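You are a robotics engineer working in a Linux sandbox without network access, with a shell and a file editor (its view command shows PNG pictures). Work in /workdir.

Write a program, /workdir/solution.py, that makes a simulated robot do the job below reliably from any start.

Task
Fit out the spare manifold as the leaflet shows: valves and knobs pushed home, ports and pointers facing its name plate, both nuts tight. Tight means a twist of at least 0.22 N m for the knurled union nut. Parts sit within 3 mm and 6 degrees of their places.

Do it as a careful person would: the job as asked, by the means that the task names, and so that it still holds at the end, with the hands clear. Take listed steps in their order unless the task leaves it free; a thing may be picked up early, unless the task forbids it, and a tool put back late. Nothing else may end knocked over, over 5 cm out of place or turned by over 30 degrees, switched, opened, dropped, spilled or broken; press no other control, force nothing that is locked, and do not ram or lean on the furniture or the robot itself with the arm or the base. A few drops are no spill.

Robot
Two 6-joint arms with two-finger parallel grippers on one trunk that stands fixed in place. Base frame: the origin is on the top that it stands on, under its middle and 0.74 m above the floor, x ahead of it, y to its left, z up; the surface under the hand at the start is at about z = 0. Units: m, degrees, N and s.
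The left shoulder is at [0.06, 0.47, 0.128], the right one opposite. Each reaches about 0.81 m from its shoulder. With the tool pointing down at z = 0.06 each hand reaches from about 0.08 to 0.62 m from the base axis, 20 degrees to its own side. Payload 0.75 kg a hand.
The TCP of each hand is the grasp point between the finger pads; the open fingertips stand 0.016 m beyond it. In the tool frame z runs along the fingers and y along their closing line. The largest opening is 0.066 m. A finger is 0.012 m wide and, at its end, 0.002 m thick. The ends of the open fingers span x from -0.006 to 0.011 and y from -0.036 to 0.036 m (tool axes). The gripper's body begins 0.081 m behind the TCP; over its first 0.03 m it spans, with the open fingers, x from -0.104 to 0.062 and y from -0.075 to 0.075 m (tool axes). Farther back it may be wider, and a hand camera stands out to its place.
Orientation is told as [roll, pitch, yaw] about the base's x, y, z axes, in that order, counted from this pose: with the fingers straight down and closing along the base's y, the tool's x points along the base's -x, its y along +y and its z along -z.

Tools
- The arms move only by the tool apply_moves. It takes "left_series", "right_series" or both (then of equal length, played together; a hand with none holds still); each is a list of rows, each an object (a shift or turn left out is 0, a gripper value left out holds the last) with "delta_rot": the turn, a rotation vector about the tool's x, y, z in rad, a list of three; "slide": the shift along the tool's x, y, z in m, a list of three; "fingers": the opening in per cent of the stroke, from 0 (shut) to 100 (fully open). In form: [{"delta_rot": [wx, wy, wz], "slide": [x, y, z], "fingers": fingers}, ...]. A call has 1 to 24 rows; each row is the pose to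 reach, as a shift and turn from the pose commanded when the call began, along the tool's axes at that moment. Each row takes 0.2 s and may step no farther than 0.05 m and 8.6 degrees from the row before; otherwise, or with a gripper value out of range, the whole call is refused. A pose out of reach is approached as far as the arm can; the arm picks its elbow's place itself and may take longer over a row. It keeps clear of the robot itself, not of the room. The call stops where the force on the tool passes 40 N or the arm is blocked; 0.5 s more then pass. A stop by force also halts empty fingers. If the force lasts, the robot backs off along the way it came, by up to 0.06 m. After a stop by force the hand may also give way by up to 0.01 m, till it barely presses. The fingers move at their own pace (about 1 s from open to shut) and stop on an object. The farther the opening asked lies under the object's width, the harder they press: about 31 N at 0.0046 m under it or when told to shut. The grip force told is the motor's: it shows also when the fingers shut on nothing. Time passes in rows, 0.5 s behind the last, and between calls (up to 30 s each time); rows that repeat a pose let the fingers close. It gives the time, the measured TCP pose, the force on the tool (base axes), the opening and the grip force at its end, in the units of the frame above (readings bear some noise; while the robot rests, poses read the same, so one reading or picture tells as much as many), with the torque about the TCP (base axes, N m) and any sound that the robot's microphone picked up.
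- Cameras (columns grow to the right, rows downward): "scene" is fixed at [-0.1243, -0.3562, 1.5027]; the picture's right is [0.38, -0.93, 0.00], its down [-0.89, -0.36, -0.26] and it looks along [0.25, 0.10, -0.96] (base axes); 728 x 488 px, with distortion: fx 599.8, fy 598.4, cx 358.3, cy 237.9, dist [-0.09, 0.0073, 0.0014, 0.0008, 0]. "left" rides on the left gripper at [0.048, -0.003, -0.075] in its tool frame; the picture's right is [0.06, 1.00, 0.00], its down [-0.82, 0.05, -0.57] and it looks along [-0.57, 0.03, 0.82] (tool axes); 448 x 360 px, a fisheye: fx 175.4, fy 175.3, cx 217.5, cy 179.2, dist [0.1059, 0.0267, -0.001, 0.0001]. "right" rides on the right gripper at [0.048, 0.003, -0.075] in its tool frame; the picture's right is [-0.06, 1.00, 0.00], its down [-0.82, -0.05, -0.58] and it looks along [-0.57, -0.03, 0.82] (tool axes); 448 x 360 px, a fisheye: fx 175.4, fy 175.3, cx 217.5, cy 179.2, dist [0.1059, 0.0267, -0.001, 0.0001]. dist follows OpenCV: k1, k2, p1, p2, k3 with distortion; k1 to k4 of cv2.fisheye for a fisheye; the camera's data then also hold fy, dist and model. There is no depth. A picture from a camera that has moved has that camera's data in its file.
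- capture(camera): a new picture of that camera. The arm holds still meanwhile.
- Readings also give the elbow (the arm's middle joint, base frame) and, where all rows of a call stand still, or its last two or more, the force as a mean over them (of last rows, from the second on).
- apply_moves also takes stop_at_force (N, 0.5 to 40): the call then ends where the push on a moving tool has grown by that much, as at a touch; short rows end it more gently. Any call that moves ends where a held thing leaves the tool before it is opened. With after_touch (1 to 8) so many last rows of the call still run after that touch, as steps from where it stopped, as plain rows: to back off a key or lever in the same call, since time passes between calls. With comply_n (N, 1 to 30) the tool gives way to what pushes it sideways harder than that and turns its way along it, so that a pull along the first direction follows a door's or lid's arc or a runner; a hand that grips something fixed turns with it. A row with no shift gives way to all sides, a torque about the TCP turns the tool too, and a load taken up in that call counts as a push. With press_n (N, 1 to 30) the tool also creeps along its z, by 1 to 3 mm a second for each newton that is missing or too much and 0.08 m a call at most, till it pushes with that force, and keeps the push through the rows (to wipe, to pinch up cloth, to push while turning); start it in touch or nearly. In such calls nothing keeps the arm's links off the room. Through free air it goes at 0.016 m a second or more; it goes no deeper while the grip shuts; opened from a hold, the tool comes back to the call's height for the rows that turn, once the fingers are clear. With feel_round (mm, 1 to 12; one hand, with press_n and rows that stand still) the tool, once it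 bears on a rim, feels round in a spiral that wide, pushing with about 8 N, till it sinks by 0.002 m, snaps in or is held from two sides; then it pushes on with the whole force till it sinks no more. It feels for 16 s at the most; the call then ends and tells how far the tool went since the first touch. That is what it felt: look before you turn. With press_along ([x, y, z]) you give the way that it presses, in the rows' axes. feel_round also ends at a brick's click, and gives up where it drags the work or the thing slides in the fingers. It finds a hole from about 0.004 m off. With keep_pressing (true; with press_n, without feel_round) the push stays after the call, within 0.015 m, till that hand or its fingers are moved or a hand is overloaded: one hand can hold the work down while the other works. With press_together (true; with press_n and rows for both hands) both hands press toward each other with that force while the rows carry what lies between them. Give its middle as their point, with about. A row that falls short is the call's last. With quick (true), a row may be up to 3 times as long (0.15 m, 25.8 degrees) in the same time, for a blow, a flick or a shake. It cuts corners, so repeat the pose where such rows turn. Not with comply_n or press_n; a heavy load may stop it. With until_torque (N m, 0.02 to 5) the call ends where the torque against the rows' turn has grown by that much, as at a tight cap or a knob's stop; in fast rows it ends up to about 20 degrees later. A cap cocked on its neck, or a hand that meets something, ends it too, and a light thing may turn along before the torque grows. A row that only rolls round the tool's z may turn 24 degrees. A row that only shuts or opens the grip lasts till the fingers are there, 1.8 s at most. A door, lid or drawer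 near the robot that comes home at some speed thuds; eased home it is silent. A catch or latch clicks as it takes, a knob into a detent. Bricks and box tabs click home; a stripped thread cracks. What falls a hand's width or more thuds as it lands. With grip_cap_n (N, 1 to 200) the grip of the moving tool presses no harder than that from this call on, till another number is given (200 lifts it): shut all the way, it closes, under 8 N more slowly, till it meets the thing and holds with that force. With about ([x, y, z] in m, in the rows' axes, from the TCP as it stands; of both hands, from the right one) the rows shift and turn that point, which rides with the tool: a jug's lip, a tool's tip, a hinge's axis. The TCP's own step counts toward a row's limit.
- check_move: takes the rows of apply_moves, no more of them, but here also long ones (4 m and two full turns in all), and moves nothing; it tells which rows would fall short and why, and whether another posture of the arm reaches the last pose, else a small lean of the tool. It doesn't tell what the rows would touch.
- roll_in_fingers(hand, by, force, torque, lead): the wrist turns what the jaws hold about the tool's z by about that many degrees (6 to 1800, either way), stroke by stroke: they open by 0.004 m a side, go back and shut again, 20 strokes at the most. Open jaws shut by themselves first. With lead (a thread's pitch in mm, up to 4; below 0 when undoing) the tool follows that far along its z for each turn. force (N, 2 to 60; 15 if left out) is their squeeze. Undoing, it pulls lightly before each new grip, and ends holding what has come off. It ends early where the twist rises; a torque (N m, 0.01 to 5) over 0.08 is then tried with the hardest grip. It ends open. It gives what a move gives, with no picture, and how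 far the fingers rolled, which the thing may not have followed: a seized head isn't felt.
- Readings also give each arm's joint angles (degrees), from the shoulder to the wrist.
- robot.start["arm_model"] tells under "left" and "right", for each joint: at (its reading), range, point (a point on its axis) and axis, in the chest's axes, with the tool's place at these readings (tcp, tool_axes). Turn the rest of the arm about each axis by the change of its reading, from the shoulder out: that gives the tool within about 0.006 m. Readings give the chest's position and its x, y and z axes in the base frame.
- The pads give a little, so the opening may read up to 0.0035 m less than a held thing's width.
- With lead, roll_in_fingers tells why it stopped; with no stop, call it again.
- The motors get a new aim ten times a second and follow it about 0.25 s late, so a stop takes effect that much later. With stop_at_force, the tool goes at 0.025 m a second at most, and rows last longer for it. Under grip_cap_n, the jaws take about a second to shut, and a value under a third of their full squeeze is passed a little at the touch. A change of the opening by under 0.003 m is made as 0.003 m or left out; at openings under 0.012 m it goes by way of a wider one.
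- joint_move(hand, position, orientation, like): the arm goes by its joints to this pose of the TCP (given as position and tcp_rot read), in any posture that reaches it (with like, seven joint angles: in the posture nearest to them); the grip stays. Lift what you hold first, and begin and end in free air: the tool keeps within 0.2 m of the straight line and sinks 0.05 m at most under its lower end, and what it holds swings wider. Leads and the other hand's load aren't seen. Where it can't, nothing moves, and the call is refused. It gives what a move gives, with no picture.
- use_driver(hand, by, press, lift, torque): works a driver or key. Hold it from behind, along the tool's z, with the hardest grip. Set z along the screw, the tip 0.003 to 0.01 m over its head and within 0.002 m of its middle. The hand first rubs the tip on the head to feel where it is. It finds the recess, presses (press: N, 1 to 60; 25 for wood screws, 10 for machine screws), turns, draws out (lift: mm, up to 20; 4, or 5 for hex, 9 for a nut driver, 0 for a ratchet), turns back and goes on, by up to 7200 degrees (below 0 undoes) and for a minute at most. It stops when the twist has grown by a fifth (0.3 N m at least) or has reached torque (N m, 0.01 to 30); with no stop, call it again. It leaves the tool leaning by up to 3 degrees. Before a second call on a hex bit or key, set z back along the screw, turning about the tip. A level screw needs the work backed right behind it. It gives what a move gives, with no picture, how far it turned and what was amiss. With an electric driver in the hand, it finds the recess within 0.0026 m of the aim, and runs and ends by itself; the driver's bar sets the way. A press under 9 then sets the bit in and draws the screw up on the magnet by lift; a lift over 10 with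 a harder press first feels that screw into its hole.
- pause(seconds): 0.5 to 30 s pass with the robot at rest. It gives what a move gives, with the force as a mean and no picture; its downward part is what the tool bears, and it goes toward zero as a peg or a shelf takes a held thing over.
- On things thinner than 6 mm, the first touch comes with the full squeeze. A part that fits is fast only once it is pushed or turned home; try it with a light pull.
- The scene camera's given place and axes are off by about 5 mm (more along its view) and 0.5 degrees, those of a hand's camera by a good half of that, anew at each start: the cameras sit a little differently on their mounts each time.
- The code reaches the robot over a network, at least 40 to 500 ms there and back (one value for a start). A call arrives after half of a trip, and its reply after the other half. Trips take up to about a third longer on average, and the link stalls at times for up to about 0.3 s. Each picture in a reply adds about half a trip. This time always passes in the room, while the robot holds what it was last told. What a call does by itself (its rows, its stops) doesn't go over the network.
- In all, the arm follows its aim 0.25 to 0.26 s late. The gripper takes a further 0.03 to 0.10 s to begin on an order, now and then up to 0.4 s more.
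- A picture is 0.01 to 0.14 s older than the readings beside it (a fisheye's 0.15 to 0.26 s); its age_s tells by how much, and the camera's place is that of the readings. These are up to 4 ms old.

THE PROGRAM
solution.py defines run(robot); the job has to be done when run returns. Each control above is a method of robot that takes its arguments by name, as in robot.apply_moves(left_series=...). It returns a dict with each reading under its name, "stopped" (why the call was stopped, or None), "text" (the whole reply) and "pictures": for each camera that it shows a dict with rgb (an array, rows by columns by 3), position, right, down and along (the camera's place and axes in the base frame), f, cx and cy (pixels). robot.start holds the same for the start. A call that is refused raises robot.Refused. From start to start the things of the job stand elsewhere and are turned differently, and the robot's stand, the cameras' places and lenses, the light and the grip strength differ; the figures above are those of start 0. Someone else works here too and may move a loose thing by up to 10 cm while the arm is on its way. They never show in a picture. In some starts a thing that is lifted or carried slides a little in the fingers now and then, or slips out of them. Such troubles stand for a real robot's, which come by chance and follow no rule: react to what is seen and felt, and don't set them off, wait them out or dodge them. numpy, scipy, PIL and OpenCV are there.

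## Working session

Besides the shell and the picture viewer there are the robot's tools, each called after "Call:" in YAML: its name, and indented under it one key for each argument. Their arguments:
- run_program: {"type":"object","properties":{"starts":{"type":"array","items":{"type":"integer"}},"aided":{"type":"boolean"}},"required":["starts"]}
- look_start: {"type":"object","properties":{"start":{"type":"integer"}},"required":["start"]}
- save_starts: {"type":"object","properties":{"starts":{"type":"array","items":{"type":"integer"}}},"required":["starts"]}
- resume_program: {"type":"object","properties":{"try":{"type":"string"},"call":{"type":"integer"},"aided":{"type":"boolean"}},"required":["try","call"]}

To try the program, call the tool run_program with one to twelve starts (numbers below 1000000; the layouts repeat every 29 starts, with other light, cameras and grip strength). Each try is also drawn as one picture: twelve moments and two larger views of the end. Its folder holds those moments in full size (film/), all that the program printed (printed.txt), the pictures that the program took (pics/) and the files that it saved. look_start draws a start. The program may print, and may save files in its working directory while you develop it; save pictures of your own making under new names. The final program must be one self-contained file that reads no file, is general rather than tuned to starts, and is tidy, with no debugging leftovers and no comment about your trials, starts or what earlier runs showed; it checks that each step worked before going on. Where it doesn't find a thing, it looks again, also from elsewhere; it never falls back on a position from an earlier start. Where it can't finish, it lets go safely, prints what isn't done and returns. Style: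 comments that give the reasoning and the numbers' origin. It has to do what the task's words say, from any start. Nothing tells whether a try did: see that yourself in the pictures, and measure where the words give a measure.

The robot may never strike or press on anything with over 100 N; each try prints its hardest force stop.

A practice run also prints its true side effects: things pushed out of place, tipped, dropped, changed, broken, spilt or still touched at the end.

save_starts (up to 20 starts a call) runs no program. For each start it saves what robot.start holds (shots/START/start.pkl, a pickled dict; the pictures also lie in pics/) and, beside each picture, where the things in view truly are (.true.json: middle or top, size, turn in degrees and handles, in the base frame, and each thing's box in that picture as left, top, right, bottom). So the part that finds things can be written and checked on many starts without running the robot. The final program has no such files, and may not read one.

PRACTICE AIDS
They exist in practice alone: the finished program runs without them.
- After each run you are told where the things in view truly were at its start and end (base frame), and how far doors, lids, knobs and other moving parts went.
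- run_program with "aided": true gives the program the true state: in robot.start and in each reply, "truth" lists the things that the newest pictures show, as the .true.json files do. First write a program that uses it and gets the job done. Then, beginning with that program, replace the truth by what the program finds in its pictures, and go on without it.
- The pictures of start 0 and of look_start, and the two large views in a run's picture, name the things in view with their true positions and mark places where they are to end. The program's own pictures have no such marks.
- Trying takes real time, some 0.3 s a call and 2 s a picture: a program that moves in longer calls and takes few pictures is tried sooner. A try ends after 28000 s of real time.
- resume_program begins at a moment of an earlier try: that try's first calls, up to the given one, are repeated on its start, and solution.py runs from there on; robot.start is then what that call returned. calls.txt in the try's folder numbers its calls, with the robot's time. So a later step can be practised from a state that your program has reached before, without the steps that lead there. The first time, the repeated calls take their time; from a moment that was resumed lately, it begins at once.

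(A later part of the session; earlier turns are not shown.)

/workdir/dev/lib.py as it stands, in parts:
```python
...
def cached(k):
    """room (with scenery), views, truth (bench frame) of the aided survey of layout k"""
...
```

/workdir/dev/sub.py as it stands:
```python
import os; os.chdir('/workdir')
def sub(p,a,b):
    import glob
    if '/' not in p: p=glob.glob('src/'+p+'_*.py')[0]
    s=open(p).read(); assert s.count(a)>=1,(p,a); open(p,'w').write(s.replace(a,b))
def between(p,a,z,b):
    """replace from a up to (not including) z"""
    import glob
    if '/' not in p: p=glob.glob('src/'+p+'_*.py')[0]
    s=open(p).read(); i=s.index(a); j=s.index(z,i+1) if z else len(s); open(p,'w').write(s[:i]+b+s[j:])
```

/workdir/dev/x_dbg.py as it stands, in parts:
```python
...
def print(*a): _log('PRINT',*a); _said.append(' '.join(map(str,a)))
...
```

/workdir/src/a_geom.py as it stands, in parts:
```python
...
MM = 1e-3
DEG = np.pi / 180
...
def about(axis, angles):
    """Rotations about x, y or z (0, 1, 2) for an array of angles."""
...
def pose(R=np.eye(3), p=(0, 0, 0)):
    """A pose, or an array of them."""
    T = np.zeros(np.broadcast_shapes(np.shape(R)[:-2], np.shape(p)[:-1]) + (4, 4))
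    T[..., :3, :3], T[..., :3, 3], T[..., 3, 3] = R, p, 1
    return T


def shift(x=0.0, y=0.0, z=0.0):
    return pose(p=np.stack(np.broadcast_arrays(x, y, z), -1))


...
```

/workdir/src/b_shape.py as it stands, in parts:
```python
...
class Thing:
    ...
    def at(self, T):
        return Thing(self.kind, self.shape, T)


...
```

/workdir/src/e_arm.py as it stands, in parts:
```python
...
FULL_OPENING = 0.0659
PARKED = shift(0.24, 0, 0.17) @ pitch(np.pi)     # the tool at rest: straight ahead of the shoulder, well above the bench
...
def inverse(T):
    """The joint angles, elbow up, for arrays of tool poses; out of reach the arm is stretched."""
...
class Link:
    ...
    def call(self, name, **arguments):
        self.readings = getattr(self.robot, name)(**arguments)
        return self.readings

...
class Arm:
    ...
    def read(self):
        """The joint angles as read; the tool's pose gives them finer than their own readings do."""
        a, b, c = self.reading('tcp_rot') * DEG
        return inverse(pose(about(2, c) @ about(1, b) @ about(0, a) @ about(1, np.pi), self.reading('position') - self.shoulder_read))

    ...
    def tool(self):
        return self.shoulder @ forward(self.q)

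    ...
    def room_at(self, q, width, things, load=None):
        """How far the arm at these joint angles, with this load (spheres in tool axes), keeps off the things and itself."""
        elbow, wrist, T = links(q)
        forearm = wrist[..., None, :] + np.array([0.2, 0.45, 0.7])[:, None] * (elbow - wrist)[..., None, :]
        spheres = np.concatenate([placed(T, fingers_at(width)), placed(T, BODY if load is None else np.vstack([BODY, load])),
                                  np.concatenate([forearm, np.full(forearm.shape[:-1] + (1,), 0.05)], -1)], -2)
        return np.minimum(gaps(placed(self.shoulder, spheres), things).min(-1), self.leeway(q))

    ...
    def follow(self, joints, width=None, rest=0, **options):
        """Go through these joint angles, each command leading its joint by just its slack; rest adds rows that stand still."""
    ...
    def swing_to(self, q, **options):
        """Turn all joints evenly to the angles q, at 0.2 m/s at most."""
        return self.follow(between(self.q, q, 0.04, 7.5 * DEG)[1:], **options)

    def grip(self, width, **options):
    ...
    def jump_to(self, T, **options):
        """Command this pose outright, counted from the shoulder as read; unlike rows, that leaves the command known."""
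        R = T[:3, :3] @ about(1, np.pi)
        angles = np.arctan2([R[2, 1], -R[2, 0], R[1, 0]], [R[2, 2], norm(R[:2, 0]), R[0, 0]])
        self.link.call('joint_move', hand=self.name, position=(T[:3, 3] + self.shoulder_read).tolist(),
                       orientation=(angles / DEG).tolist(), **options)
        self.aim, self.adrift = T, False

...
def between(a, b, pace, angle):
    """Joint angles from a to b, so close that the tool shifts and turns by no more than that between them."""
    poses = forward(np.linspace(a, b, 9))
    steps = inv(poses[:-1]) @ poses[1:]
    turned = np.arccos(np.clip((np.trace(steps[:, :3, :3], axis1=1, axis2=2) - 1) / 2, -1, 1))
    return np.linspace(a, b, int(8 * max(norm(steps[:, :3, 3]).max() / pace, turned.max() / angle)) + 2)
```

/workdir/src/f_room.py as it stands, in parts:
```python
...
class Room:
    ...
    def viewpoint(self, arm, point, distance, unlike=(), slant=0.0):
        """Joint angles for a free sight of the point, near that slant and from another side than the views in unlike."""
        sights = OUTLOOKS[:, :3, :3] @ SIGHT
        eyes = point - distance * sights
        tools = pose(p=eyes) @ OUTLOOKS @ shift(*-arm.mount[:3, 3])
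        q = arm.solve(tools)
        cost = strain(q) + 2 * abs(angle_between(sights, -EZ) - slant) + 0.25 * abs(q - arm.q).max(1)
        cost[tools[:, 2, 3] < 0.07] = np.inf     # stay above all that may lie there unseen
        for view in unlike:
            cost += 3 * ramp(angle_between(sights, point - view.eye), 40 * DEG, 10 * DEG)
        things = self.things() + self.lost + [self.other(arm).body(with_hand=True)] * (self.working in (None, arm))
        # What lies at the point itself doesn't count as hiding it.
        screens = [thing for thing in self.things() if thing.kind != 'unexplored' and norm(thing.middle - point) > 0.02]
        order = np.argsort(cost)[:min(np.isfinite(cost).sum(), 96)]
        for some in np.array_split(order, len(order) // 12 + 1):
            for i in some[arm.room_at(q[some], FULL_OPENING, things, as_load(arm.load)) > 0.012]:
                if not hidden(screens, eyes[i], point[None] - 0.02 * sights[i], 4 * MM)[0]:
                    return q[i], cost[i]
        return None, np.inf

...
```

```bash
cd /workdir; cp old/final_v3.py solution.py; ls runs/046_start419/pics; python - <<'E'
import cv2,glob,numpy as np
s=cv2.imread(sorted(glob.glob('/workdir/runs/046_start419/pics/*scene.png'))[-1]); l=cv2.imread(sorted(glob.glob('/workdir/runs/046_start419/pics/*left.png'))[-1])
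cv2.imwrite('/tmp/a.png',np.hstack([s,cv2.resize(l,(607,488))]))
E
```

```text
637_scene.json
637_scene.png
638_left.json
638_left.png
```

View /tmp/a.png

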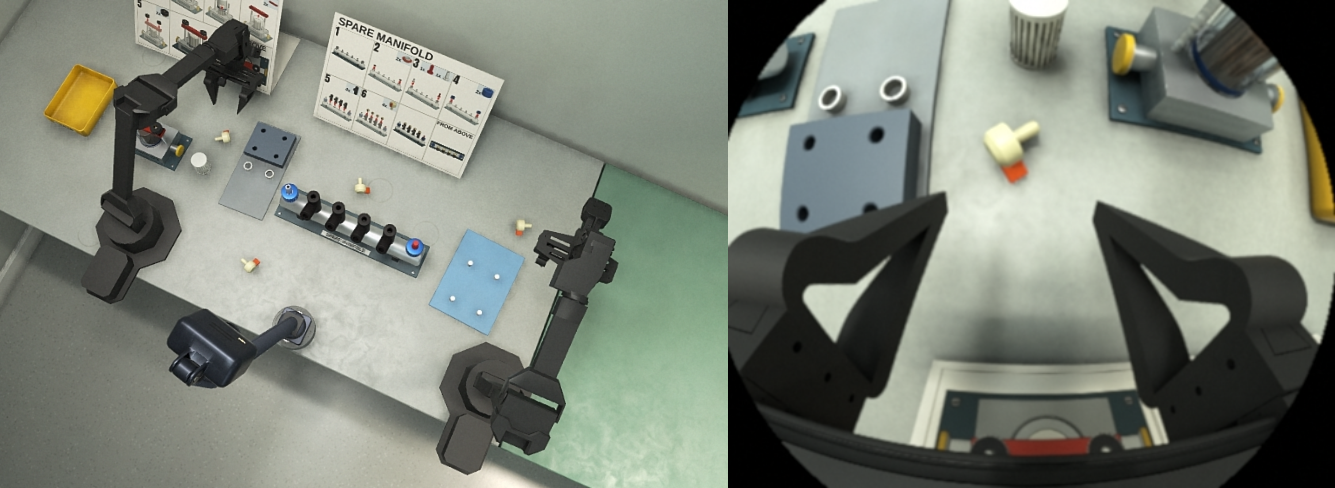

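```bash
cd /workdir/dev; export OMP_NUM_THREADS=1; cat ../runs/046_start419/pics/638_left.json | tr -d ' \n' | cut -c1-140; echo; sed -n 38,62p ../src/c_parts.py; cat > /tmp/t90.py <<'E'
import lib
from lib import *
room,V,tr=cached(13); arm=room.arms[0]
for t in tr:
    if t['name']=='leaflet': print({k:(np.round(v,3).tolist() if k!='name' else v) for k,v in t.items() if k in('centre','size','turn','tilt','at')})
for t in room.fixed[4:]: print(t.kind,np.round(t.middle,3),round(t.share,2))
R=about(2,-0.4*DEG)@about(1,35.6*DEG)@about(0,.5*DEG)@about(1,np.pi)
T=pose(R,np.array([0.4345,0.3982,0.0846])-arm.shoulder_read); arm.jump_to(T); arm.link.call('pause',seconds=1)
q=arm.q; print('tool',arm.tool[:3,3],arm.tool[:3,2])
for t in room.fixed: print(t.kind,round(float(arm.room_at(q[None],FULL_OPENING,[t])[0])*1e3),end='; ')
q0=inverse(PARKED); way=between(q0,q,.012,4*DEG); print(); print(len(between(q0,q,.04,7.5*DEG))-1,'rows',np.round(arm.room_at(way,FULL_OPENING,room.fixed)*1e3))
E
python -c "import sys; sys.path.insert(0,'.'); exec(open('/tmp/t90.py').read())"
```

```text
{"position":[0.4391,0.3942,0.1734],"right":[-0.0356,0.9984,0.0426],"down":[0.9993,0.0359,-0.0071],"along":[-0.0086,0.0423,-0.9991],"f":175.4


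def make_scenery():
    """What else stands on the bench, each with how far it is searched to either side from there (mm in x and y, degrees)."""
    fittings = Shape(2).box((-125, -62, 0), (125, 62, 6)).box((23, -54.5, 6), (114, 54.5, 28.5))
    for y in (30, -30):
        fittings.lathe([(12, 6), (12, 15)], (-6, y, 0))
    pins = Shape(2).box((-110, -80, 0), (110, 80, 6))
    for x, y in itertools.product((-72, 28), (36, -36)):
        pins.lathe([(6, 6), (6, 21.5)], (x, y, 0))
    trap = Shape(2).box((-50, -86, 0), (50, 86, 6), DARK).box((-12, -58, 103), (12, 58, 115)).bulk((-36, -78, 6), (36, 78, 45))
    trap.bulk((-30, -50, 45), (30, 50, 100))
    for y in (44, -44):
        trap.lathe([(15, 115), (15, 133)], (0, y, 0), paint=DARK)
    # A leaflet's own z is its sheet's normal; the sheet leans back by 36 degrees over a stand.
    leaflet = Shape(3).rectangle((0, -210), (297, 210), 0).bulk((0, -210, -160), (327, 210, -0.5))
    leaning = pitch(-54 * DEG)
    return [(Thing('board', fittings, shift(0.055, 0.29)), (30, 40, 6)),
            (Thing('board', pins, shift(0.07, -0.32)), (90, 60, 15)),
            (Thing('cartridge', Shape(1.5).lathe([(20, 0), (20, 55)]), shift(0, 0.42)), (15, 30, 1)),
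            (Thing('trap', trap, shift(0, 0.57)), (15, 30, 4)),
            (Thing('leaflet', leaflet, shift(0.235, -0.01) @ leaning), (0, 160, 2.5)),
            (Thing('leaflet', leaflet, shift(0.24, 0.57) @ leaning), (0, 60, 2.5))]


MANIFOLD, SHAPES = Thing('manifold', make_manifold(), np.eye(4)), make_parts()
{'centre': [0.62, -0.005, 0.133], 'size': [0.42, 0.193, 0.265], 'tilt': 0, 'at': [0.34, 0.015, 0.133]}
board [0.05 0.28 0.01] 0.68
board [ 0.01 -0.33  0.01] 0.67
cartridge [-0.01  0.42  0.03] 0.76
trap [0.01 0.57 0.07] 0.68
leaflet [0.4  0.01 0.1 ] 0.72
leaflet [0.4  0.57 0.08] 0.61
tool [0.15 0.42 0.08] [-0.57 -0.   -0.82]
manifold 20; mast 20; arm 20; arm 20; board 20; board 20; cartridge 20; trap 20; leaflet 20; leaflet 14; 
8 rows [20. 20. 20. 20. 20. 20. 20. 20. 20. 20. 20. 20. 20. 20. 20. 20. 20. 20. 20. 20. 20. 20. 20. 20. 20. 20. 14.]
```

```bash
cd /workdir/dev; sed -n 262,305p ../src/e_arm.py; cat > /tmp/e.py <<'E'
from sub import *
sub('e','''        """Turn all joints evenly to the angles q, at 0.2 m/s at most."""
        return self.follow(between(self.q, q, 0.04, 7.5 * DEG)[1:], **options)
''','''        """Turn all joints evenly to the angles q, at 0.2 m/s at most. The arrival is eased, so that a touch there is a soft one."""
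        way = between(self.q, q, 0.04, 7.5 * DEG)
        return self.follow([*way[1:-1], *(way[-1] + left * (way[-2] - way[-1]) for left in (0.5, 0.2, 0))], **options)
''')
sub('f','''        # What lies at the point itself doesn't count as hiding it.
''','''        # A leaflet's fit is least sure square to its sheet, so the hand keeps 10 mm more off that.
        things += [thing.at(thing.pose @ shift(z=10 * MM)) for thing in self.fixed if thing.kind == 'leaflet']
        # What lies at the point itself doesn't count as hiding it.
''')
E
python -c "import sys; sys.path.insert(0,'.'); exec(open('/tmp/e.py').read())"; sed -n 326,335p ../src/e_arm.py; cd ..;  ls runs/044_start417/pics/*.png | xargs -n1 basename | sort -n | awk -F_ '$1>190 && $1<1000' | tr '\n' ' ' | sed 's/.png//g; s/_left/L/g; s/_right/R/g'
```

```text
            self.aim = nudged(self.aim, steps[-1])
            self.adrift |= bool(reply['stopped']) or 'press_n' in options or 'out of reach' in reply['text']
            if reply['stopped']:
                return reply['stopped']
        return None

    def follow(self, joints, width=None, rest=0, **options):
        """Go through these joint angles, each command leading its joint by just its slack; rest adds rows that stand still."""
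        if self.adrift:
            self.anchor()
        lead, commands = np.zeros(6), [inverse(self.aim)]
        goals = np.array(joints) - self.errors[:6]
        for goal, step in zip(goals, np.diff([self.read, *goals], axis=0)):
            lead = np.clip(lead + step / (0.1 * DEG), -1, 1)
            sag, slack = friction(goal + self.errors[:6])
            command = goal - sag + lead * slack
            jump = step_between(forward(commands[-1]), forward(command))
            rows = max(norm(jump[:3]) / 0.045, norm(jump[3:]) / (8 * DEG))
            commands.extend(np.linspace(commands[-1], command, int(rows) + 2)[1:])
        return self.send(forward(np.array(commands[1:] + commands[-1:] * rest)), width, **options)

    def line(self, goal, pace=0.02, turn=6 * DEG, **options):
        """Take the tool straight to the goal, by at most that shift and turn a row."""
        start = self.tool
        step = step_between(start, goal)
        rows = int(max(norm(step[:3]) / pace, norm(step[3:]) / turn)) + 1
        poses = np.array([nudged(start, step * (i + 1) / rows) for i in range(rows)])
        return self.follow(self.solve(poses), **options)

    def miss(self, goal):
        return norm(self.tool[:3, 3] - goal[:3, 3])

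    def settle(self, goal, within, tries, **options):
        """Go to the goal, and again till the tool is that near. Each call ends some 0.9 mm off
        along each axis by chance, so only a small share of a miss is taken for a lasting error."""
        aim = goal
        for _ in range(tries):
            if self.line(aim, **options) or self.miss(goal) < within:
                break
            aim = shift(*0.3 * np.clip((goal - self.tool)[:3, 3], -3 * MM, 3 * MM)) @ aim

    def swing_to(self, q, **options):
        """Turn all joints evenly to the angles q, at 0.2 m/s at most."""
        return self.follow(between(self.q, q, 0.04, 7.5 * DEG)[1:], **options)

def between(a, b, pace, angle):
    """Joint angles from a to b, so close that the tool shifts and turns by no more than that between them."""
    poses = forward(np.linspace(a, b, 9))
    steps = inv(poses[:-1]) @ poses[1:]
    turned = np.arccos(np.clip((np.trace(steps[:, :3, :3], axis1=1, axis2=2) - 1) / 2, -1, 1))
    return np.linspace(a, b, int(8 * max(norm(steps[:, :3, 3]).max() / pace, turned.max() / angle)) + 2)
193L 202L 204L 207L 209L 213L 218L 221L 223L 240L 242L 253L 255L 267L 270L 281L 285L 300L 302L 318L 320L 334L 338L 339L 342L 345L 346L 349L 350L 352L 355L 357L 360L 363L 368L 370L 374L 386L 388L 399L 401L 413L 415L 421L 423L 434L 436L 447L 449L 461L 463L 468L 472L 478L 480L 485L 488L 490L 502L 505L 506L 509L 511L 513L 562L 564L 566L 568L 571L 577L 580L 585L 596L 600L 611L 615L 627L 630L 643L 645L 652L 654L 666L 670L 682L 686L 693L 697L 703L 705L 709R 715R 717R 721R 735R 737R 749R 751R 762R 764R 771R 773R 784R 786R 792R 794R 805R 808R 821R 825R 831R 833R 835R 840R 843R 845R 860R 863R 877R 879R 894R 897R 898R 901R 904R 905R 908R 909R 911R 915R 917R 919R 922R 927R 929R 931R 942R 944R 959R 961R 972R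 974R 988R 990R 
```

```bash
cd /workdir; md5sum solution.py old/final_v3.py; ls old; diff -r src old/src_v3; wc -l solution.py; ls runs | tail -12
```

```text
42594f14fedeed6d943d63de1ae87c9e  solution.py
42594f14fedeed6d943d63de1ae87c9e  old/final_v3.py
exp_solution.py
final_v1.py
final_v2.py
final_v3.py
src1
src_v1
src_v2
src_v2a
src_v3
diff -r src/e_arm.py old/src_v3/e_arm.py
304,306c304,305
<         """Turn all joints evenly to the angles q, at 0.2 m/s at most. The arrival is eased, so that a touch there is a soft one."""
<         way = between(self.q, q, 0.04, 7.5 * DEG)
<         return self.follow([*way[1:-1], *(way[-1] + left * (way[-2] - way[-1]) for left in (0.5, 0.2, 0))], **options)
---
>         """Turn all joints evenly to the angles q, at 0.2 m/s at most."""
>         return self.follow(between(self.q, q, 0.04, 7.5 * DEG)[1:], **options)
diff -r src/f_room.py old/src_v3/f_room.py
105,106d104
<         # A leaflet's fit is least sure square to its sheet, so the hand keeps 10 mm more off that.
<         things += [thing.at(thing.pose @ shift(z=10 * MM)) for thing in self.fixed if thing.kind == 'leaflet']
2364 solution.py
043_start412
043_start413
044_start414
044_start415
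044_start416
044_start417
044_start418
044_start419
044_start420
045_start419
046_start419
sol_022.py
```

```bash
cd /workdir; sed -n 215,330p src/e_arm.py; sed -n 90,120p src/f_room.py
```

```text
    def place_camera(self, view):
        view.pose = self.cameras(view.read[None], self.errors[None])[0, 0]

    def look(self):
        """A picture from this hand, with the fingers masked; the arm must have come to rest."""
        view = View(self.link.picture(self.name))
        view.arm, view.read, view.arms = self, self.read, [self.body(with_hand=False)]
        self.local = np.eye(4)
        self.place_camera(view)
        view.clear[338:] = 0                     # the palm
        for side in (1, -1):
            corners = (FINGER_OUTLINE * MM + EY * self.width / 2) * [1, side, 1]
            outline = np.linspace(corners, np.roll(corners, -1, 0), 8, axis=1).reshape(-1, 3)
            uv = np.round(view.pixels(apply(inv(nudged(self.mount, self.errors[9:])), outline))).astype(np.int32)
            cv2.fillPoly(view.clear, [uv], 0)
            cv2.polylines(view.clear, [uv], True, 0, 6)
        return view

    def calibrate(self, view, seen):
        """Take in how this view showed the manifold, and solve for the arm's errors anew."""
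        camera = inv(seen.pose) @ view.pose
        covariance = np.linalg.inv(carry(camera).T @ seen.information @ carry(camera) + known_to(50, 20))
        # The model of constant joint errors holds to about 0.5 mm and 0.15 degrees.
        covariance += np.diag(spread_of(0.5, 0.15) ** 2)
        self.sightings.append((view.read, camera, np.linalg.cholesky(np.linalg.inv(covariance)).T))
        del self.sightings[10:-24]               # the survey's, which lie wide apart, and the newest stay
        read, cameras, weights = (np.array(column) for column in zip(*self.sightings))
        expected = np.r_[np.full(6, 2.5 * DEG), np.full(3, 10 * MM), spread_of(0.4, 0.15)]
        for _ in range(4):                       # Gauss-Newton, in units of the expected errors, soft on outliers
            D = inv(cameras) @ self.cameras(read, self.errors + np.vstack([np.zeros(15), np.diag(expected) / 100]))
            misfits = (weights @ np.concatenate([D[..., :3, 3], sine_vector(D[..., :3, :3])], -1)[..., None]).reshape(16, -1)
            J = (misfits[1:] - misfits[0]) * 100
            trust = J / np.hypot(1, misfits[0] / 2)
            self.errors = self.errors - expected * np.linalg.solve(trust @ J.T + np.eye(15), trust @ misfits[0] + self.errors / expected)
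        self.place_camera(view)

    # ----- moving

    def send(self, aims, width=None, **options):
        """Command these poses, one a row; gives why the robot stopped, or None."""
        for first in range(0, len(aims), 21):    # so that a call turns the tool by less than half a turn
            steps = [step_between(self.aim, aim) for aim in aims[first:first + 21]]
            rows = [{'slide': step[:3].tolist(), 'delta_rot': step[3:].tolist()} for step in steps]
            if width is not None:
                rows[0]['fingers'] = float(np.clip(100 * width / FULL_OPENING, 0, 100))
            reply = self.link.call('apply_moves', **{f'{self.name}_series': rows}, **options)
            self.aim = nudged(self.aim, steps[-1])
            self.adrift |= bool(reply['stopped']) or 'press_n' in options or 'out of reach' in reply['text']
            if reply['stopped']:
                return reply['stopped']
        return None

    def follow(self, joints, width=None, rest=0, **options):
        """Go through these joint angles, each command leading its joint by just its slack; rest adds rows that stand still."""
        if self.adrift:
            self.anchor()
        lead, commands = np.zeros(6), [inverse(self.aim)]
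        goals = np.array(joints) - self.errors[:6]
        for goal, step in zip(goals, np.diff([self.read, *goals], axis=0)):
            lead = np.clip(lead + step / (0.1 * DEG), -1, 1)
            sag, slack = friction(goal + self.errors[:6])
            command = goal - sag + lead * slack
            jump = step_between(forward(commands[-1]), forward(command))
            rows = max(norm(jump[:3]) / 0.045, norm(jump[3:]) / (8 * DEG))
            commands.extend(np.linspace(commands[-1], command, int(rows) + 2)[1:])
        return self.send(forward(np.array(commands[1:] + commands[-1:] * rest)), width, **options)

    def line(self, goal, pace=0.02, turn=6 * DEG, **options):
        """Take the tool straight to the goal, by at most that shift and turn a row."""
        start = self.tool
        step = step_between(start, goal)
        rows = int(max(norm(step[:3]) / pace, norm(step[3:]) / turn)) + 1
        poses = np.array([nudged(start, step * (i + 1) / rows) for i in range(rows)])
        return self.follow(self.solve(poses), **options)

    def miss(self, goal):
        return norm(self.tool[:3, 3] - goal[:3, 3])

    def settle(self, goal, within, tries, **options):
        """Go to the goal, and again till the tool is that near. Each call ends some 0.9 mm off
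        along each axis by chance, so only a small share of a miss is taken for a lasting error."""
        aim = goal
        for _ in range(tries):
            if self.line(aim, **options) or self.miss(goal) < within:
                break
            aim = shift(*0.3 * np.clip((goal - self.tool)[:3, 3], -3 * MM, 3 * MM)) @ aim

    def swing_to(self, q, **options):
        """Turn all joints evenly to the angles q, at 0.2 m/s at most. The arrival is eased, so that a touch there is a soft one."""
        way = between(self.q, q, 0.04, 7.5 * DEG)
        return self.follow([*way[1:-1], *(way[-1] + left * (way[-2] - way[-1]) for left in (0.5, 0.2, 0))], **options)

    def grip(self, width, **options):
        return self.send([self.aim], width, **options)

    def jump_to(self, T, **options):
        """Command this pose outright, counted from the shoulder as read; unlike rows, that leaves the command known."""
        R = T[:3, :3] @ about(1, np.pi)
        angles = np.arctan2([R[2, 1], -R[2, 0], R[1, 0]], [R[2, 2], norm(R[:2, 0]), R[0, 0]])
        self.link.call('joint_move', hand=self.name, position=(T[:3, 3] + self.shoulder_read).tolist(),
                       orientation=(angles / DEG).tolist(), **options)
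        self.aim, self.adrift = T, False

    def anchor(self):
        """Make the command known again by commanding the present pose; failing that, a stop has left it at the reading."""
        try:
            self.jump_to(forward(self.read - friction(self.q)[0]), like=self.reading('joint angles').tolist())
        except self.link.robot.Refused:
            self.aim, self.adrift = forward(self.read), False


def between(a, b, pace, angle):
    """Joint angles from a to b, so close that the tool shifts and turns by no more than that between them."""
    poses = forward(np.linspace(a, b, 9))
    steps = inv(poses[:-1]) @ poses[1:]
        for q in legs:
            if arm.swing_to(q, width=width, rest=rest if q is legs[-1] else 0):
                raise Trouble(f'the {arm.name} arm was stopped on its way')

    def viewpoint(self, arm, point, distance, unlike=(), slant=0.0):
        """Joint angles for a free sight of the point, near that slant and from another side than the views in unlike."""
        sights = OUTLOOKS[:, :3, :3] @ SIGHT
        eyes = point - distance * sights
        tools = pose(p=eyes) @ OUTLOOKS @ shift(*-arm.mount[:3, 3])
        q = arm.solve(tools)
        cost = strain(q) + 2 * abs(angle_between(sights, -EZ) - slant) + 0.25 * abs(q - arm.q).max(1)
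        cost[tools[:, 2, 3] < 0.07] = np.inf     # stay above all that may lie there unseen
        for view in unlike:
            cost += 3 * ramp(angle_between(sights, point - view.eye), 40 * DEG, 10 * DEG)
        things = self.things() + self.lost + [self.other(arm).body(with_hand=True)] * (self.working in (None, arm))
        # A leaflet's fit is least sure square to its sheet, so the hand keeps 10 mm more off that.
        things += [thing.at(thing.pose @ shift(z=10 * MM)) for thing in self.fixed if thing.kind == 'leaflet']
        # What lies at the point itself doesn't count as hiding it.
        screens = [thing for thing in self.things() if thing.kind != 'unexplored' and norm(thing.middle - point) > 0.02]
        order = np.argsort(cost)[:min(np.isfinite(cost).sum(), 96)]
        for some in np.array_split(order, len(order) // 12 + 1):
            for i in some[arm.room_at(q[some], FULL_OPENING, things, as_load(arm.load)) > 0.012]:
                if not hidden(screens, eyes[i], point[None] - 0.02 * sights[i], 4 * MM)[0]:
                    return q[i], cost[i]
        return None, np.inf

    def look(self, arm):
        """A picture from the hand; where the manifold shows in it, that corrects the arm's calibration."""
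        view = arm.look()
        view.arms.append(self.other(arm).body(with_hand=True))
        others = self.parts + ([arm.load.at(arm.tool @ arm.load.pose)] if arm.load else [])
```

```bash
cd /workdir; cat runs/044_start417/printed.txt | head -60; ls src; wc -l src/*
```

```text
left union nut: a nut slipped out of the fingers
left union nut: the left union nut does not sit right
left union nut: the left union nut does not sit right
left union nut: the nut did not go down into its place
right union nut: the nut did not go down into its place
right union nut: the nut did not go down into its place
right union nut: the right union nut does not sit right
right union nut: the right union nut does not sit right
right union nut: the nut did not go down into its place
The manifold is fitted out.
a_geom.py
b_shape.py
c_parts.py
d_view.py
e_arm.py
f_room.py
g_find.py
h_survey.py
i_plan.py
j_hand.py
k_job.py
l_run.py
   139 src/a_geom.py
   240 src/b_shape.py
    62 src/c_parts.py
   246 src/d_view.py
   332 src/e_arm.py
   139 src/f_room.py
   298 src/g_find.py
   155 src/h_survey.py
   150 src/i_plan.py
   206 src/j_hand.py
   351 src/k_job.py
    27 src/l_run.py
  2345 total
```

```bash
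cd /workdir; cat src/k_job.py
```

```text
# ---------------------------------------------------------------------------------------------
# The job: the leaflet's steps, each checked before the next.
# ---------------------------------------------------------------------------------------------

# Heights of a part's origin over the bench in mm: at its first touch; where it has gone in far enough (a valve
# or knob may bind before it is down); where it is let go; where it then rests; and when it is fast.
HEIGHTS = {'ring': (96, 99.5, 94.5, 92, 92), 'nipple': (98, 97.3, 94, 94, 94), 'plug': (98, 97.3, 94, 94, 94),
           'nut': (134, 90.3, 87, 87, 80.7), 'valve': (88.3, 78.5, 73.5, 74.1, 65.8), 'knob': (164.6, 156, 151.5, 152.2, 143.9)}
TOPS = {'valve': VALVE_LENGTH * MM, 'knob': HEAD_HEIGHT * MM}
ASKEW, ASIDE = 3.5 * DEG, 2 * MM               # the 6 degrees and 3 mm allowed, less what the pictures may be off by
SIDES = (0, 180, 15, -15, 165, -165)           # degrees; hands that close across a valve's port or a knob's pointer
PITCH, STROKE = 2 * MM, 300 * DEG              # the nuts' thread; how far the wrist turns in one grip
ELBOW_ROOM = Thing('room', Shape().bulk((-85, -230, 0), (85, 230, 50)), np.eye(4))     # no part is cleared away to here
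TIGHT = 0.36                                   # N m: the 0.22 asked, and up to 0.14 that the wrist's friction adds to the reading


class Seat:
    """A place on the manifold, and how far the work there has got."""

    def __init__(self, kind, y, name, under=None):
        self.kind, self.y, self.name, self.under = kind, y * MM, name, under
        self.entry, self.enough, self.release, self.loose, self.home = np.array(HEIGHTS[kind]) * MM
        self.part, self.pushed, self.done, self.tries = None, False, False, 0
        self.beside = np.zeros(2)              # how far off the seat's axis the part was last seen
        self.unsettled = False                 # whether a mishap here may have dislodged the part under it
        self.looked_again = False              # whether a part that seemed to sit wrongly has had its second look

    def pose_at(self, z, turned=0.0):
        """Ports and pointers face the name plate, at -x."""
        return shift(0, self.y, z) @ yaw(np.pi + turned)

    def turned(self):
        return 0.0 if is_round(self.kind) else wrap(heading(self.part.pose[:3, 0]) - np.pi)

    def lies_under(self, part):
        return not on_bench(part) and norm(part.middle[:2] - (0, self.y)) < 0.03

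    def leans(self):
        """A valve has some play on its spigot, which shows at its knob."""
        return self.kind == 'knob' and norm(self.beside) > ASIDE

    def goals(self, things):
        """The part may be set on at any turn from which it can be turned home past its neighbours."""
        poses, costs, free = self.pose_at(self.release, TURNS), np.zeros(len(TURNS)), slice(None)
        if not is_round(self.kind):
            beside = [thing for thing in things if thing.kind == self.kind and abs(thing.pose[1, 3] - self.y) > 0.02]
            touch = TURNS[gaps(placed(poses, SHAPES[self.kind].skin[:, :3]), beside).min(1) < 3 * MM]
            free = (TURNS > touch[touch < 0].max(initial=-9)) & (TURNS < touch[touch > 0].min(initial=9))
            costs = 0.1 * abs(TURNS) + 0.5 * (TURNS != 0)
        return Goals(poses[free], costs[free], self.entry - self.release, self.enough - self.release)


def make_seats():
    """In the leaflet's order; left and right as seen from the name plate's side."""
    rings = [Seat('ring', PORT_Y, 'left centring ring'), Seat('ring', -PORT_Y, 'right centring ring')]
    ends = [Seat('nipple', PORT_Y, 'hose nipple', rings[0]), Seat('plug', -PORT_Y, 'blanking plug', rings[1])]
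    nuts = [Seat('nut', PORT_Y, 'left union nut', ends[0]), Seat('nut', -PORT_Y, 'right union nut', ends[1])]
    valves = [Seat('valve', y, f'valve {n + 1}') for n, y in enumerate(SPIGOT_YS)]
    knobs = [Seat('knob', y, f'knob {n + 1}', valves[n]) for n, y in enumerate(SPIGOT_YS)]
    return rings + ends + nuts + valves + knobs


def examine(room, seat, height):
    """See from two sides that the seat's part stands on its axis, at that height or its last one; gives its true height."""
    part, others = seat.part, room.things(seat.part)
    guesses = [part.at(seat.pose_at(z, seat.turned())) for z in (height, part.pose[2, 3])]
    # A nipple or plug stands 4 mm lower if the ring under it is missing.
    lowest = seat.home - (2 if seat.loose == seat.home else 3) * MM
    highest = seat.loose + 2.5 * MM if is_round(seat.kind) else seat.enough + 1.5 * MM
    # Little shows of a part that a nut hems in, and it can't be far off the axis.
    hemmed_in = any(other.kind == 'nut' and seat.lies_under(other) for other in others)
    farthest, steepest = (7 * MM, 14 * DEG) if hemmed_in else ((5 if seat.pushed else 2.5) * MM, 7 * DEG)
    at_hand = norm(room.working.tool[:3, 3] - part.middle) < 0.15
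    views = [room.look(room.working)] if at_hand else close_views(room, part.middle, 0.15, 1)
    for _ in range(2):
        view = room.look_at(part.middle, 0.15, unlike=views, slant=50 * DEG)
        views += [view] if view else []
        seen = max((refit(views, guess, others, (2, 2, 4), (3, 3, 10), (10, 6, 3, 2)) for guess in guesses), key=sureness)
        if sureness(seen) < 0.9:
            seen = max([seen, *shaken(views, seen, others)], key=lambda fitted: fitted.quality * (1 + 0.15 * (fitted is seen)))
        seat.beside, tilt = seen.pose[:2, 3] - (0, seat.y), angle_between(seen.pose[:3, 2], EZ)
        if norm(seat.beside) < farthest and tilt < steepest and lowest < seen.pose[2, 3] < highest and sureness(seen) > 0.6:
            part.pose = seat.pose_at(seen.pose[2, 3], heading(seen.pose[:3, 0]) - np.pi)
            seat.unsettled = seat.looked_again = False
            return seen.pose[2, 3]
    if seat.pushed:                            # it has snapped on and can't have gone: the sight was poor
        part.pose, seat.beside = guesses[0].pose, np.zeros(2)
        return height
    seat.part, seat.done = None, False
    seat.unsettled = bool(seat.under) and (sureness(seen) < 0.6 or seen.pose[2, 3] < lowest)
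    if sureness(seen) < 0.6:
        lose(room, part)
    part.pose, part.troubles = seen.pose, part.troubles + 1
    raise Trouble(f'the {seat.name} does not sit right')


def set_on(room, seat, part):
    """The part should now stand loosely on the seat; for a ring, nipple or plug that is all."""
    if seat.kind == 'nut':                     # what it is to clamp must still be there
        examine(room, seat.under, seat.under.home)
    seat.part = part
    examine(room, seat, seat.loose)
    seat.done = seat.loose == seat.home


def move(room, part, planner):
    """Look at a loose part, take it and set it down as the planner says; gives the goals that it went to."""
    views = inspect(room, part)
    part.troubles += 1                         # till it has worked
    things = room.things(part)
    holds = holds_of(room, part, things)
    plan = planner(holds, things)
    if np.isinf(plan.cost):                    # a part on end can be laid down only from some sides: shift and turn it as it stands
        plan = direct_plan(room, holds, free_places(room, part.kind, things, [(grounded(at_rest(part, things)), 0)]), things)
    if np.isinf(plan.cost):
        raise Trouble(f'no hand can take the {part.kind} and set it down')
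    take(room, plan.arm, part, plan.grasp, views)
    put(room, plan.arm, plan.goals)
    part.troubles -= 1
    return plan.goals


def bring(room, seat, loose):
    """Take the handiest of the loose parts to the seat, or a stage nearer to it."""
    def cost(part):
        things = room.things(part)
        holds = holds_of(room, part, things)
        # Parts are taken from the seat's own side first, which leaves the others to the seats still to come.
        return min(direct_plan(room, holds, goals, things).cost, taking_cost(holds) + 8) - 3 * np.sign(seat.y) * part.middle[1] + part.troubles

    goals = seat.goals(room.things())
    part = min(loose, key=cost) if len(loose) > 1 else loose[0]
    if move(room, part, lambda holds, things: plan_for(room, seat.kind, holds, goals, things)) is goals:
        set_on(room, seat, part)


def from_above(room, seat, height, opening, turns, sides=SIDES, aside=0.0):
    """Bring a hand over the seat, on one of these sides of the part, so that it can follow the part through these turns.
    Gives the arm and the tool's pose with its fingertips at that height and its z on the seat's axis, or aside of it."""
    grasps = grasp_table(yaw(np.array(sides) * DEG) @ pitch(np.pi) @ shift(-aside, 0, -TIP_Z * MM), opening - NARROW)
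    poses, things = seat.pose_at(height, np.array(turns)), room.things(seat.part)
    costs = np.array([hold_costs(arm, poses, grasps, things).max(0) + 0.2 * (arm is not room.working) for arm in room.arms])
    if np.isinf(costs.min()):
        raise Trouble(f'no hand reaches the {seat.name} from above')
    which, side = np.unravel_index((costs + 0.02 * np.arange(len(sides))).argmin(), costs.shape)
    arm, tool = room.arms[which], poses[0] @ grasps['pose'][side]
    room.travel(arm, arm.solve(tool @ shift(z=-BACK)), opening, rest=1)
    room.look(arm)
    return arm, tool


def turn_home(room, seat, sides=SIDES):
    """Turn a valve or knob by its top till it faces the name plate."""
    height, opening = seat.part.pose[2, 3], BANDS[seat.kind][0][1] * MM + WIDE
    arm, tool = from_above(room, seat, height + TOPS[seat.kind] - 14 * MM, opening, np.linspace(seat.turned(), 0, 19), sides)
    close_in(arm, tool, 0.022)
    arm.grip(0)
    arm.line(arm.tool @ yaw(seat.turned()), rest=1, until_torque=0.3)
    let_go(arm, opening)
    seat.part.pose = seat.pose_at(height)
    examine(room, seat, height)


def set_upright(room, seat):
    """Fingers that close along the lean bring a knob back onto its axis; they must keep 45 degrees off its pointer."""
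    side = max((0, 45, -45), key=lambda side: abs(np.sin(heading(seat.beside) - side * DEG)))
    turn_home(room, seat, (side, side + 180))


def push_home(room, seat):
    """Push with the fingertips, since a grip slides at about the force that is needed. On a valve they stand on either side of its bore."""
    top = seat.part.pose[2, 3] + TOPS[seat.kind]
    arm, tool = from_above(room, seat, top, 0.02 if seat.kind == 'valve' else 0.0, [0.0], aside=PAD_X * MM)
    arm.settle(tool @ shift(z=-5 * MM), 1.2 * MM, 3)
    arm.line(tool)
    for force in (12, 18, 23, 27):
        stopped = arm.send([arm.aim] * 9, press_n=force)
        snapped = 'snap' in str(room.link.readings.get('heard'))
        if stopped or snapped:
            break
    # The command has crept up to 45 mm below the tool, by an amount that isn't told.
    arm.send([arm.aim @ shift(z=-back) for back in np.arange(1, 7) * 0.016])
    seat.pushed = snapped
    seat.pushed = examine(room, seat, seat.home) < seat.home + (4 if snapped else 2) * MM
    if not seat.pushed:
        raise Trouble(f'the {seat.name} did not go home')


def run_down(arm, tool, turn):
    """One stroke of the wrist with the nut in the grip; tells whether it met a rising twist."""
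    for angle in np.linspace(0, STROKE, 5)[1:]:
        goal = tool @ yaw(angle) @ shift(z=PITCH * angle / (2 * np.pi))
        if arm.line(goal, turn=turn, until_torque=0.2) or arm.reading('ft_torque')[2] > 0.3:
            return True
    return False


def tighten(arm, tool):
    """A seated nut's twist rises by 0.04 N m a degree, so it is turned in small steps; gives the largest twist."""
    twists = []
    for angle in np.arange(3, 28, 3) * DEG:
        stopped = arm.line(tool @ yaw(angle), rest=1)
        twists.append(arm.reading('ft_torque')[2])
        if stopped or twists[-1] > TIGHT + 0.08:
            break
    return max(twists)


def screw_down(room, seat):
    """Turn the nut with the wrist, stroke by stroke, till it is tight."""
    opening = BANDS['nut'][0][1] * MM + 12 * MM
    arm, tool = from_above(room, seat, seat.loose + 5 * MM, opening, [0.0], TURNS / DEG)
    tool = tool @ yaw(-STROKE / 2 - arm.solve(tool)[5])
    if arm.room_at(arm.solve(tool @ yaw(np.linspace(0, STROKE, 21))), opening, room.things(seat.part)).min() < MM:
        raise Trouble(f'the hand has no room to turn the {seat.name}')
    room.travel(arm, arm.solve(tool @ shift(z=-BACK)), rest=1)
    room.look(arm)
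    close_in(arm, tool, 0.028)
    seated, twist = False, 0.0
    for stroke in range(9):
        arm.grip(0)
        if seated:
            seated, twist = False, tighten(arm, tool)
        else:
            # It seats after about three turns. The stop comes 0.25 s late, so from then on the wrist goes slowly.
            seated = run_down(arm, tool, (7.5 if stroke < 2 else 4) * DEG)
        if twist > TIGHT:
            break
        arm.grip(opening)
        arm.swing_to(arm.solve(tool))
        arm.settle(tool, 1.2 * MM, 3)
    let_go(arm, opening)
    height = examine(room, seat, seat.home)
    seat.done = twist > TIGHT and height < seat.home + 3 * MM
    if not seat.done:
        raise Trouble(f'the {seat.name} is not tight: {twist:.2f} N m')


def fasten(room, seat):
    """The next step for a part that stands at its seat."""
    if seat.loose == seat.home:
        set_on(room, seat, seat.part)
    elif seat.kind == 'nut':
        screw_down(room, seat)
    elif abs(seat.turned()) > ASKEW:
        turn_home(room, seat)
    elif not seat.pushed:
        push_home(room, seat)
    elif seat.leans():
        set_upright(room, seat)
    else:
        seat.done = True


def check_again(room, seats):
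    """The work on its neighbours may have turned or tilted a valve or knob; its seat is then open again."""
    for seat in seats:
        if seat.pushed:
            examine(room, seat, seat.home)
            seat.done = abs(seat.turned()) <= ASKEW and not seat.leans()


def put_aside(room, arm, seat):
    """After a trouble, put down what the hand still holds, so that it can be taken anew."""
    measure_load(room, arm)
    holds, things = [(arm, present_grasp(arm))], room.things()
    plan = staging_plan(room, arm.load.kind, holds, seat.goals(things), things)
    if np.isinf(plan.cost):
        raise Trouble(f'there is no place to put the {arm.load.kind} down')
    put(room, arm, plan.goals)


def find_fallen(room, seat):
    """A part that has slipped out lies near where that happened, unless it fell onto its seat."""
    part, room.fallen = room.fallen, None
    if part.kind == seat.kind and norm(part.pose[:2, 3] - (0, seat.y)) < 0.015:
        room.parts.append(part)
        set_on(room, seat, part)
    else:
        search_near(room, part.middle)


def in_the_way(room, loose, fitted):
    """A loose valve or knob that the hands could hardly take once the fitted ones stand on the manifold, or None.
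    It must then have eight good grasps, since a millimetre of doubt may rule out the best few."""
    for part in loose:
        near = norm(np.maximum(abs(part.middle[:2]) - (0, PORT_Y), 0)) < 0.13
        if near and not is_round(part.kind) and not part.looked_after:
            part.looked_after = True
            now, later = (taking_cost(holds_of(room, part, room.things(part) + more), 7) for more in ([], fitted))
            if later >= max(5, now + 1.5):
                return part
    return None


def clear_away(room, part):
    move(room, part, lambda holds, things: direct_plan(room, holds, free_places(room, part.kind, things + [ELBOW_ROOM]), things))


def uncover(room, seat, over):
    """Deal with the loose parts that stand over the seat. One of its own kind may sit right after all, so by turns
    it is looked at again and set on anew; otherwise the topmost is cleared away, and that is a nut if there is one."""
    own = [part for part in over if part.kind == seat.kind and not seat.part]
    seat.looked_again = not seat.looked_again
    if own and seat.looked_again:
        set_on(room, seat, own[0])
    elif own and len(over) == 1 and not seat.unsettled:
        bring(room, seat, own)
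    else:
        room.searches = 0                      # it may hide a part that is missing
        clear_away(room, max(over, key=lambda part: (part.kind == 'nut', part.middle[2])))


def advance(room, seat, seats):
    """Do what the seat needs next, from what is known now."""
    loose = [part for part in room.parts if not any(part is s.part for s in seats)]
    fitted = [Thing(s.kind, SHAPES[s.kind], s.pose_at(s.home)) for s in seats]
    mine = [part for part in loose if part.kind == seat.kind]
    if holding := [arm for arm in room.arms if arm.load]:
        put_aside(room, holding[0], seat)
    elif room.fallen:
        find_fallen(room, seat)
    elif missing(room) and room.searches < (3 if mine or seat.part else 5):
        search_again(room)
    elif over := [part for part in loose if seat.lies_under(part)]:
        uncover(room, seat, over)
    elif seat.part:
        fasten(room, seat)
    elif seat.unsettled:
        seat.unsettled = seat.under.done = False
    elif part := in_the_way(room, loose, fitted):
        clear_away(room, part)
    elif mine:
        bring(room, seat, mine)


def attempt(room, name, step, *arguments):
    """Do a step and tell whether it worked; what went wrong is printed."""
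    try:
        step(room, *arguments)
    except (Trouble, room.link.robot.Refused) as trouble:
        print(f'{name}: {trouble}')
        return False
    return True


def work(room, seats):
    """Always work at the first seat that is still open; each gets a limited number of tries."""
    while seat := next((s for s in seats if not s.done and s.tries < 16 and (s.under is None or s.under.done)), None):
        seat.tries += 1
        attempt(room, seat.name, advance, seat, seats)
```

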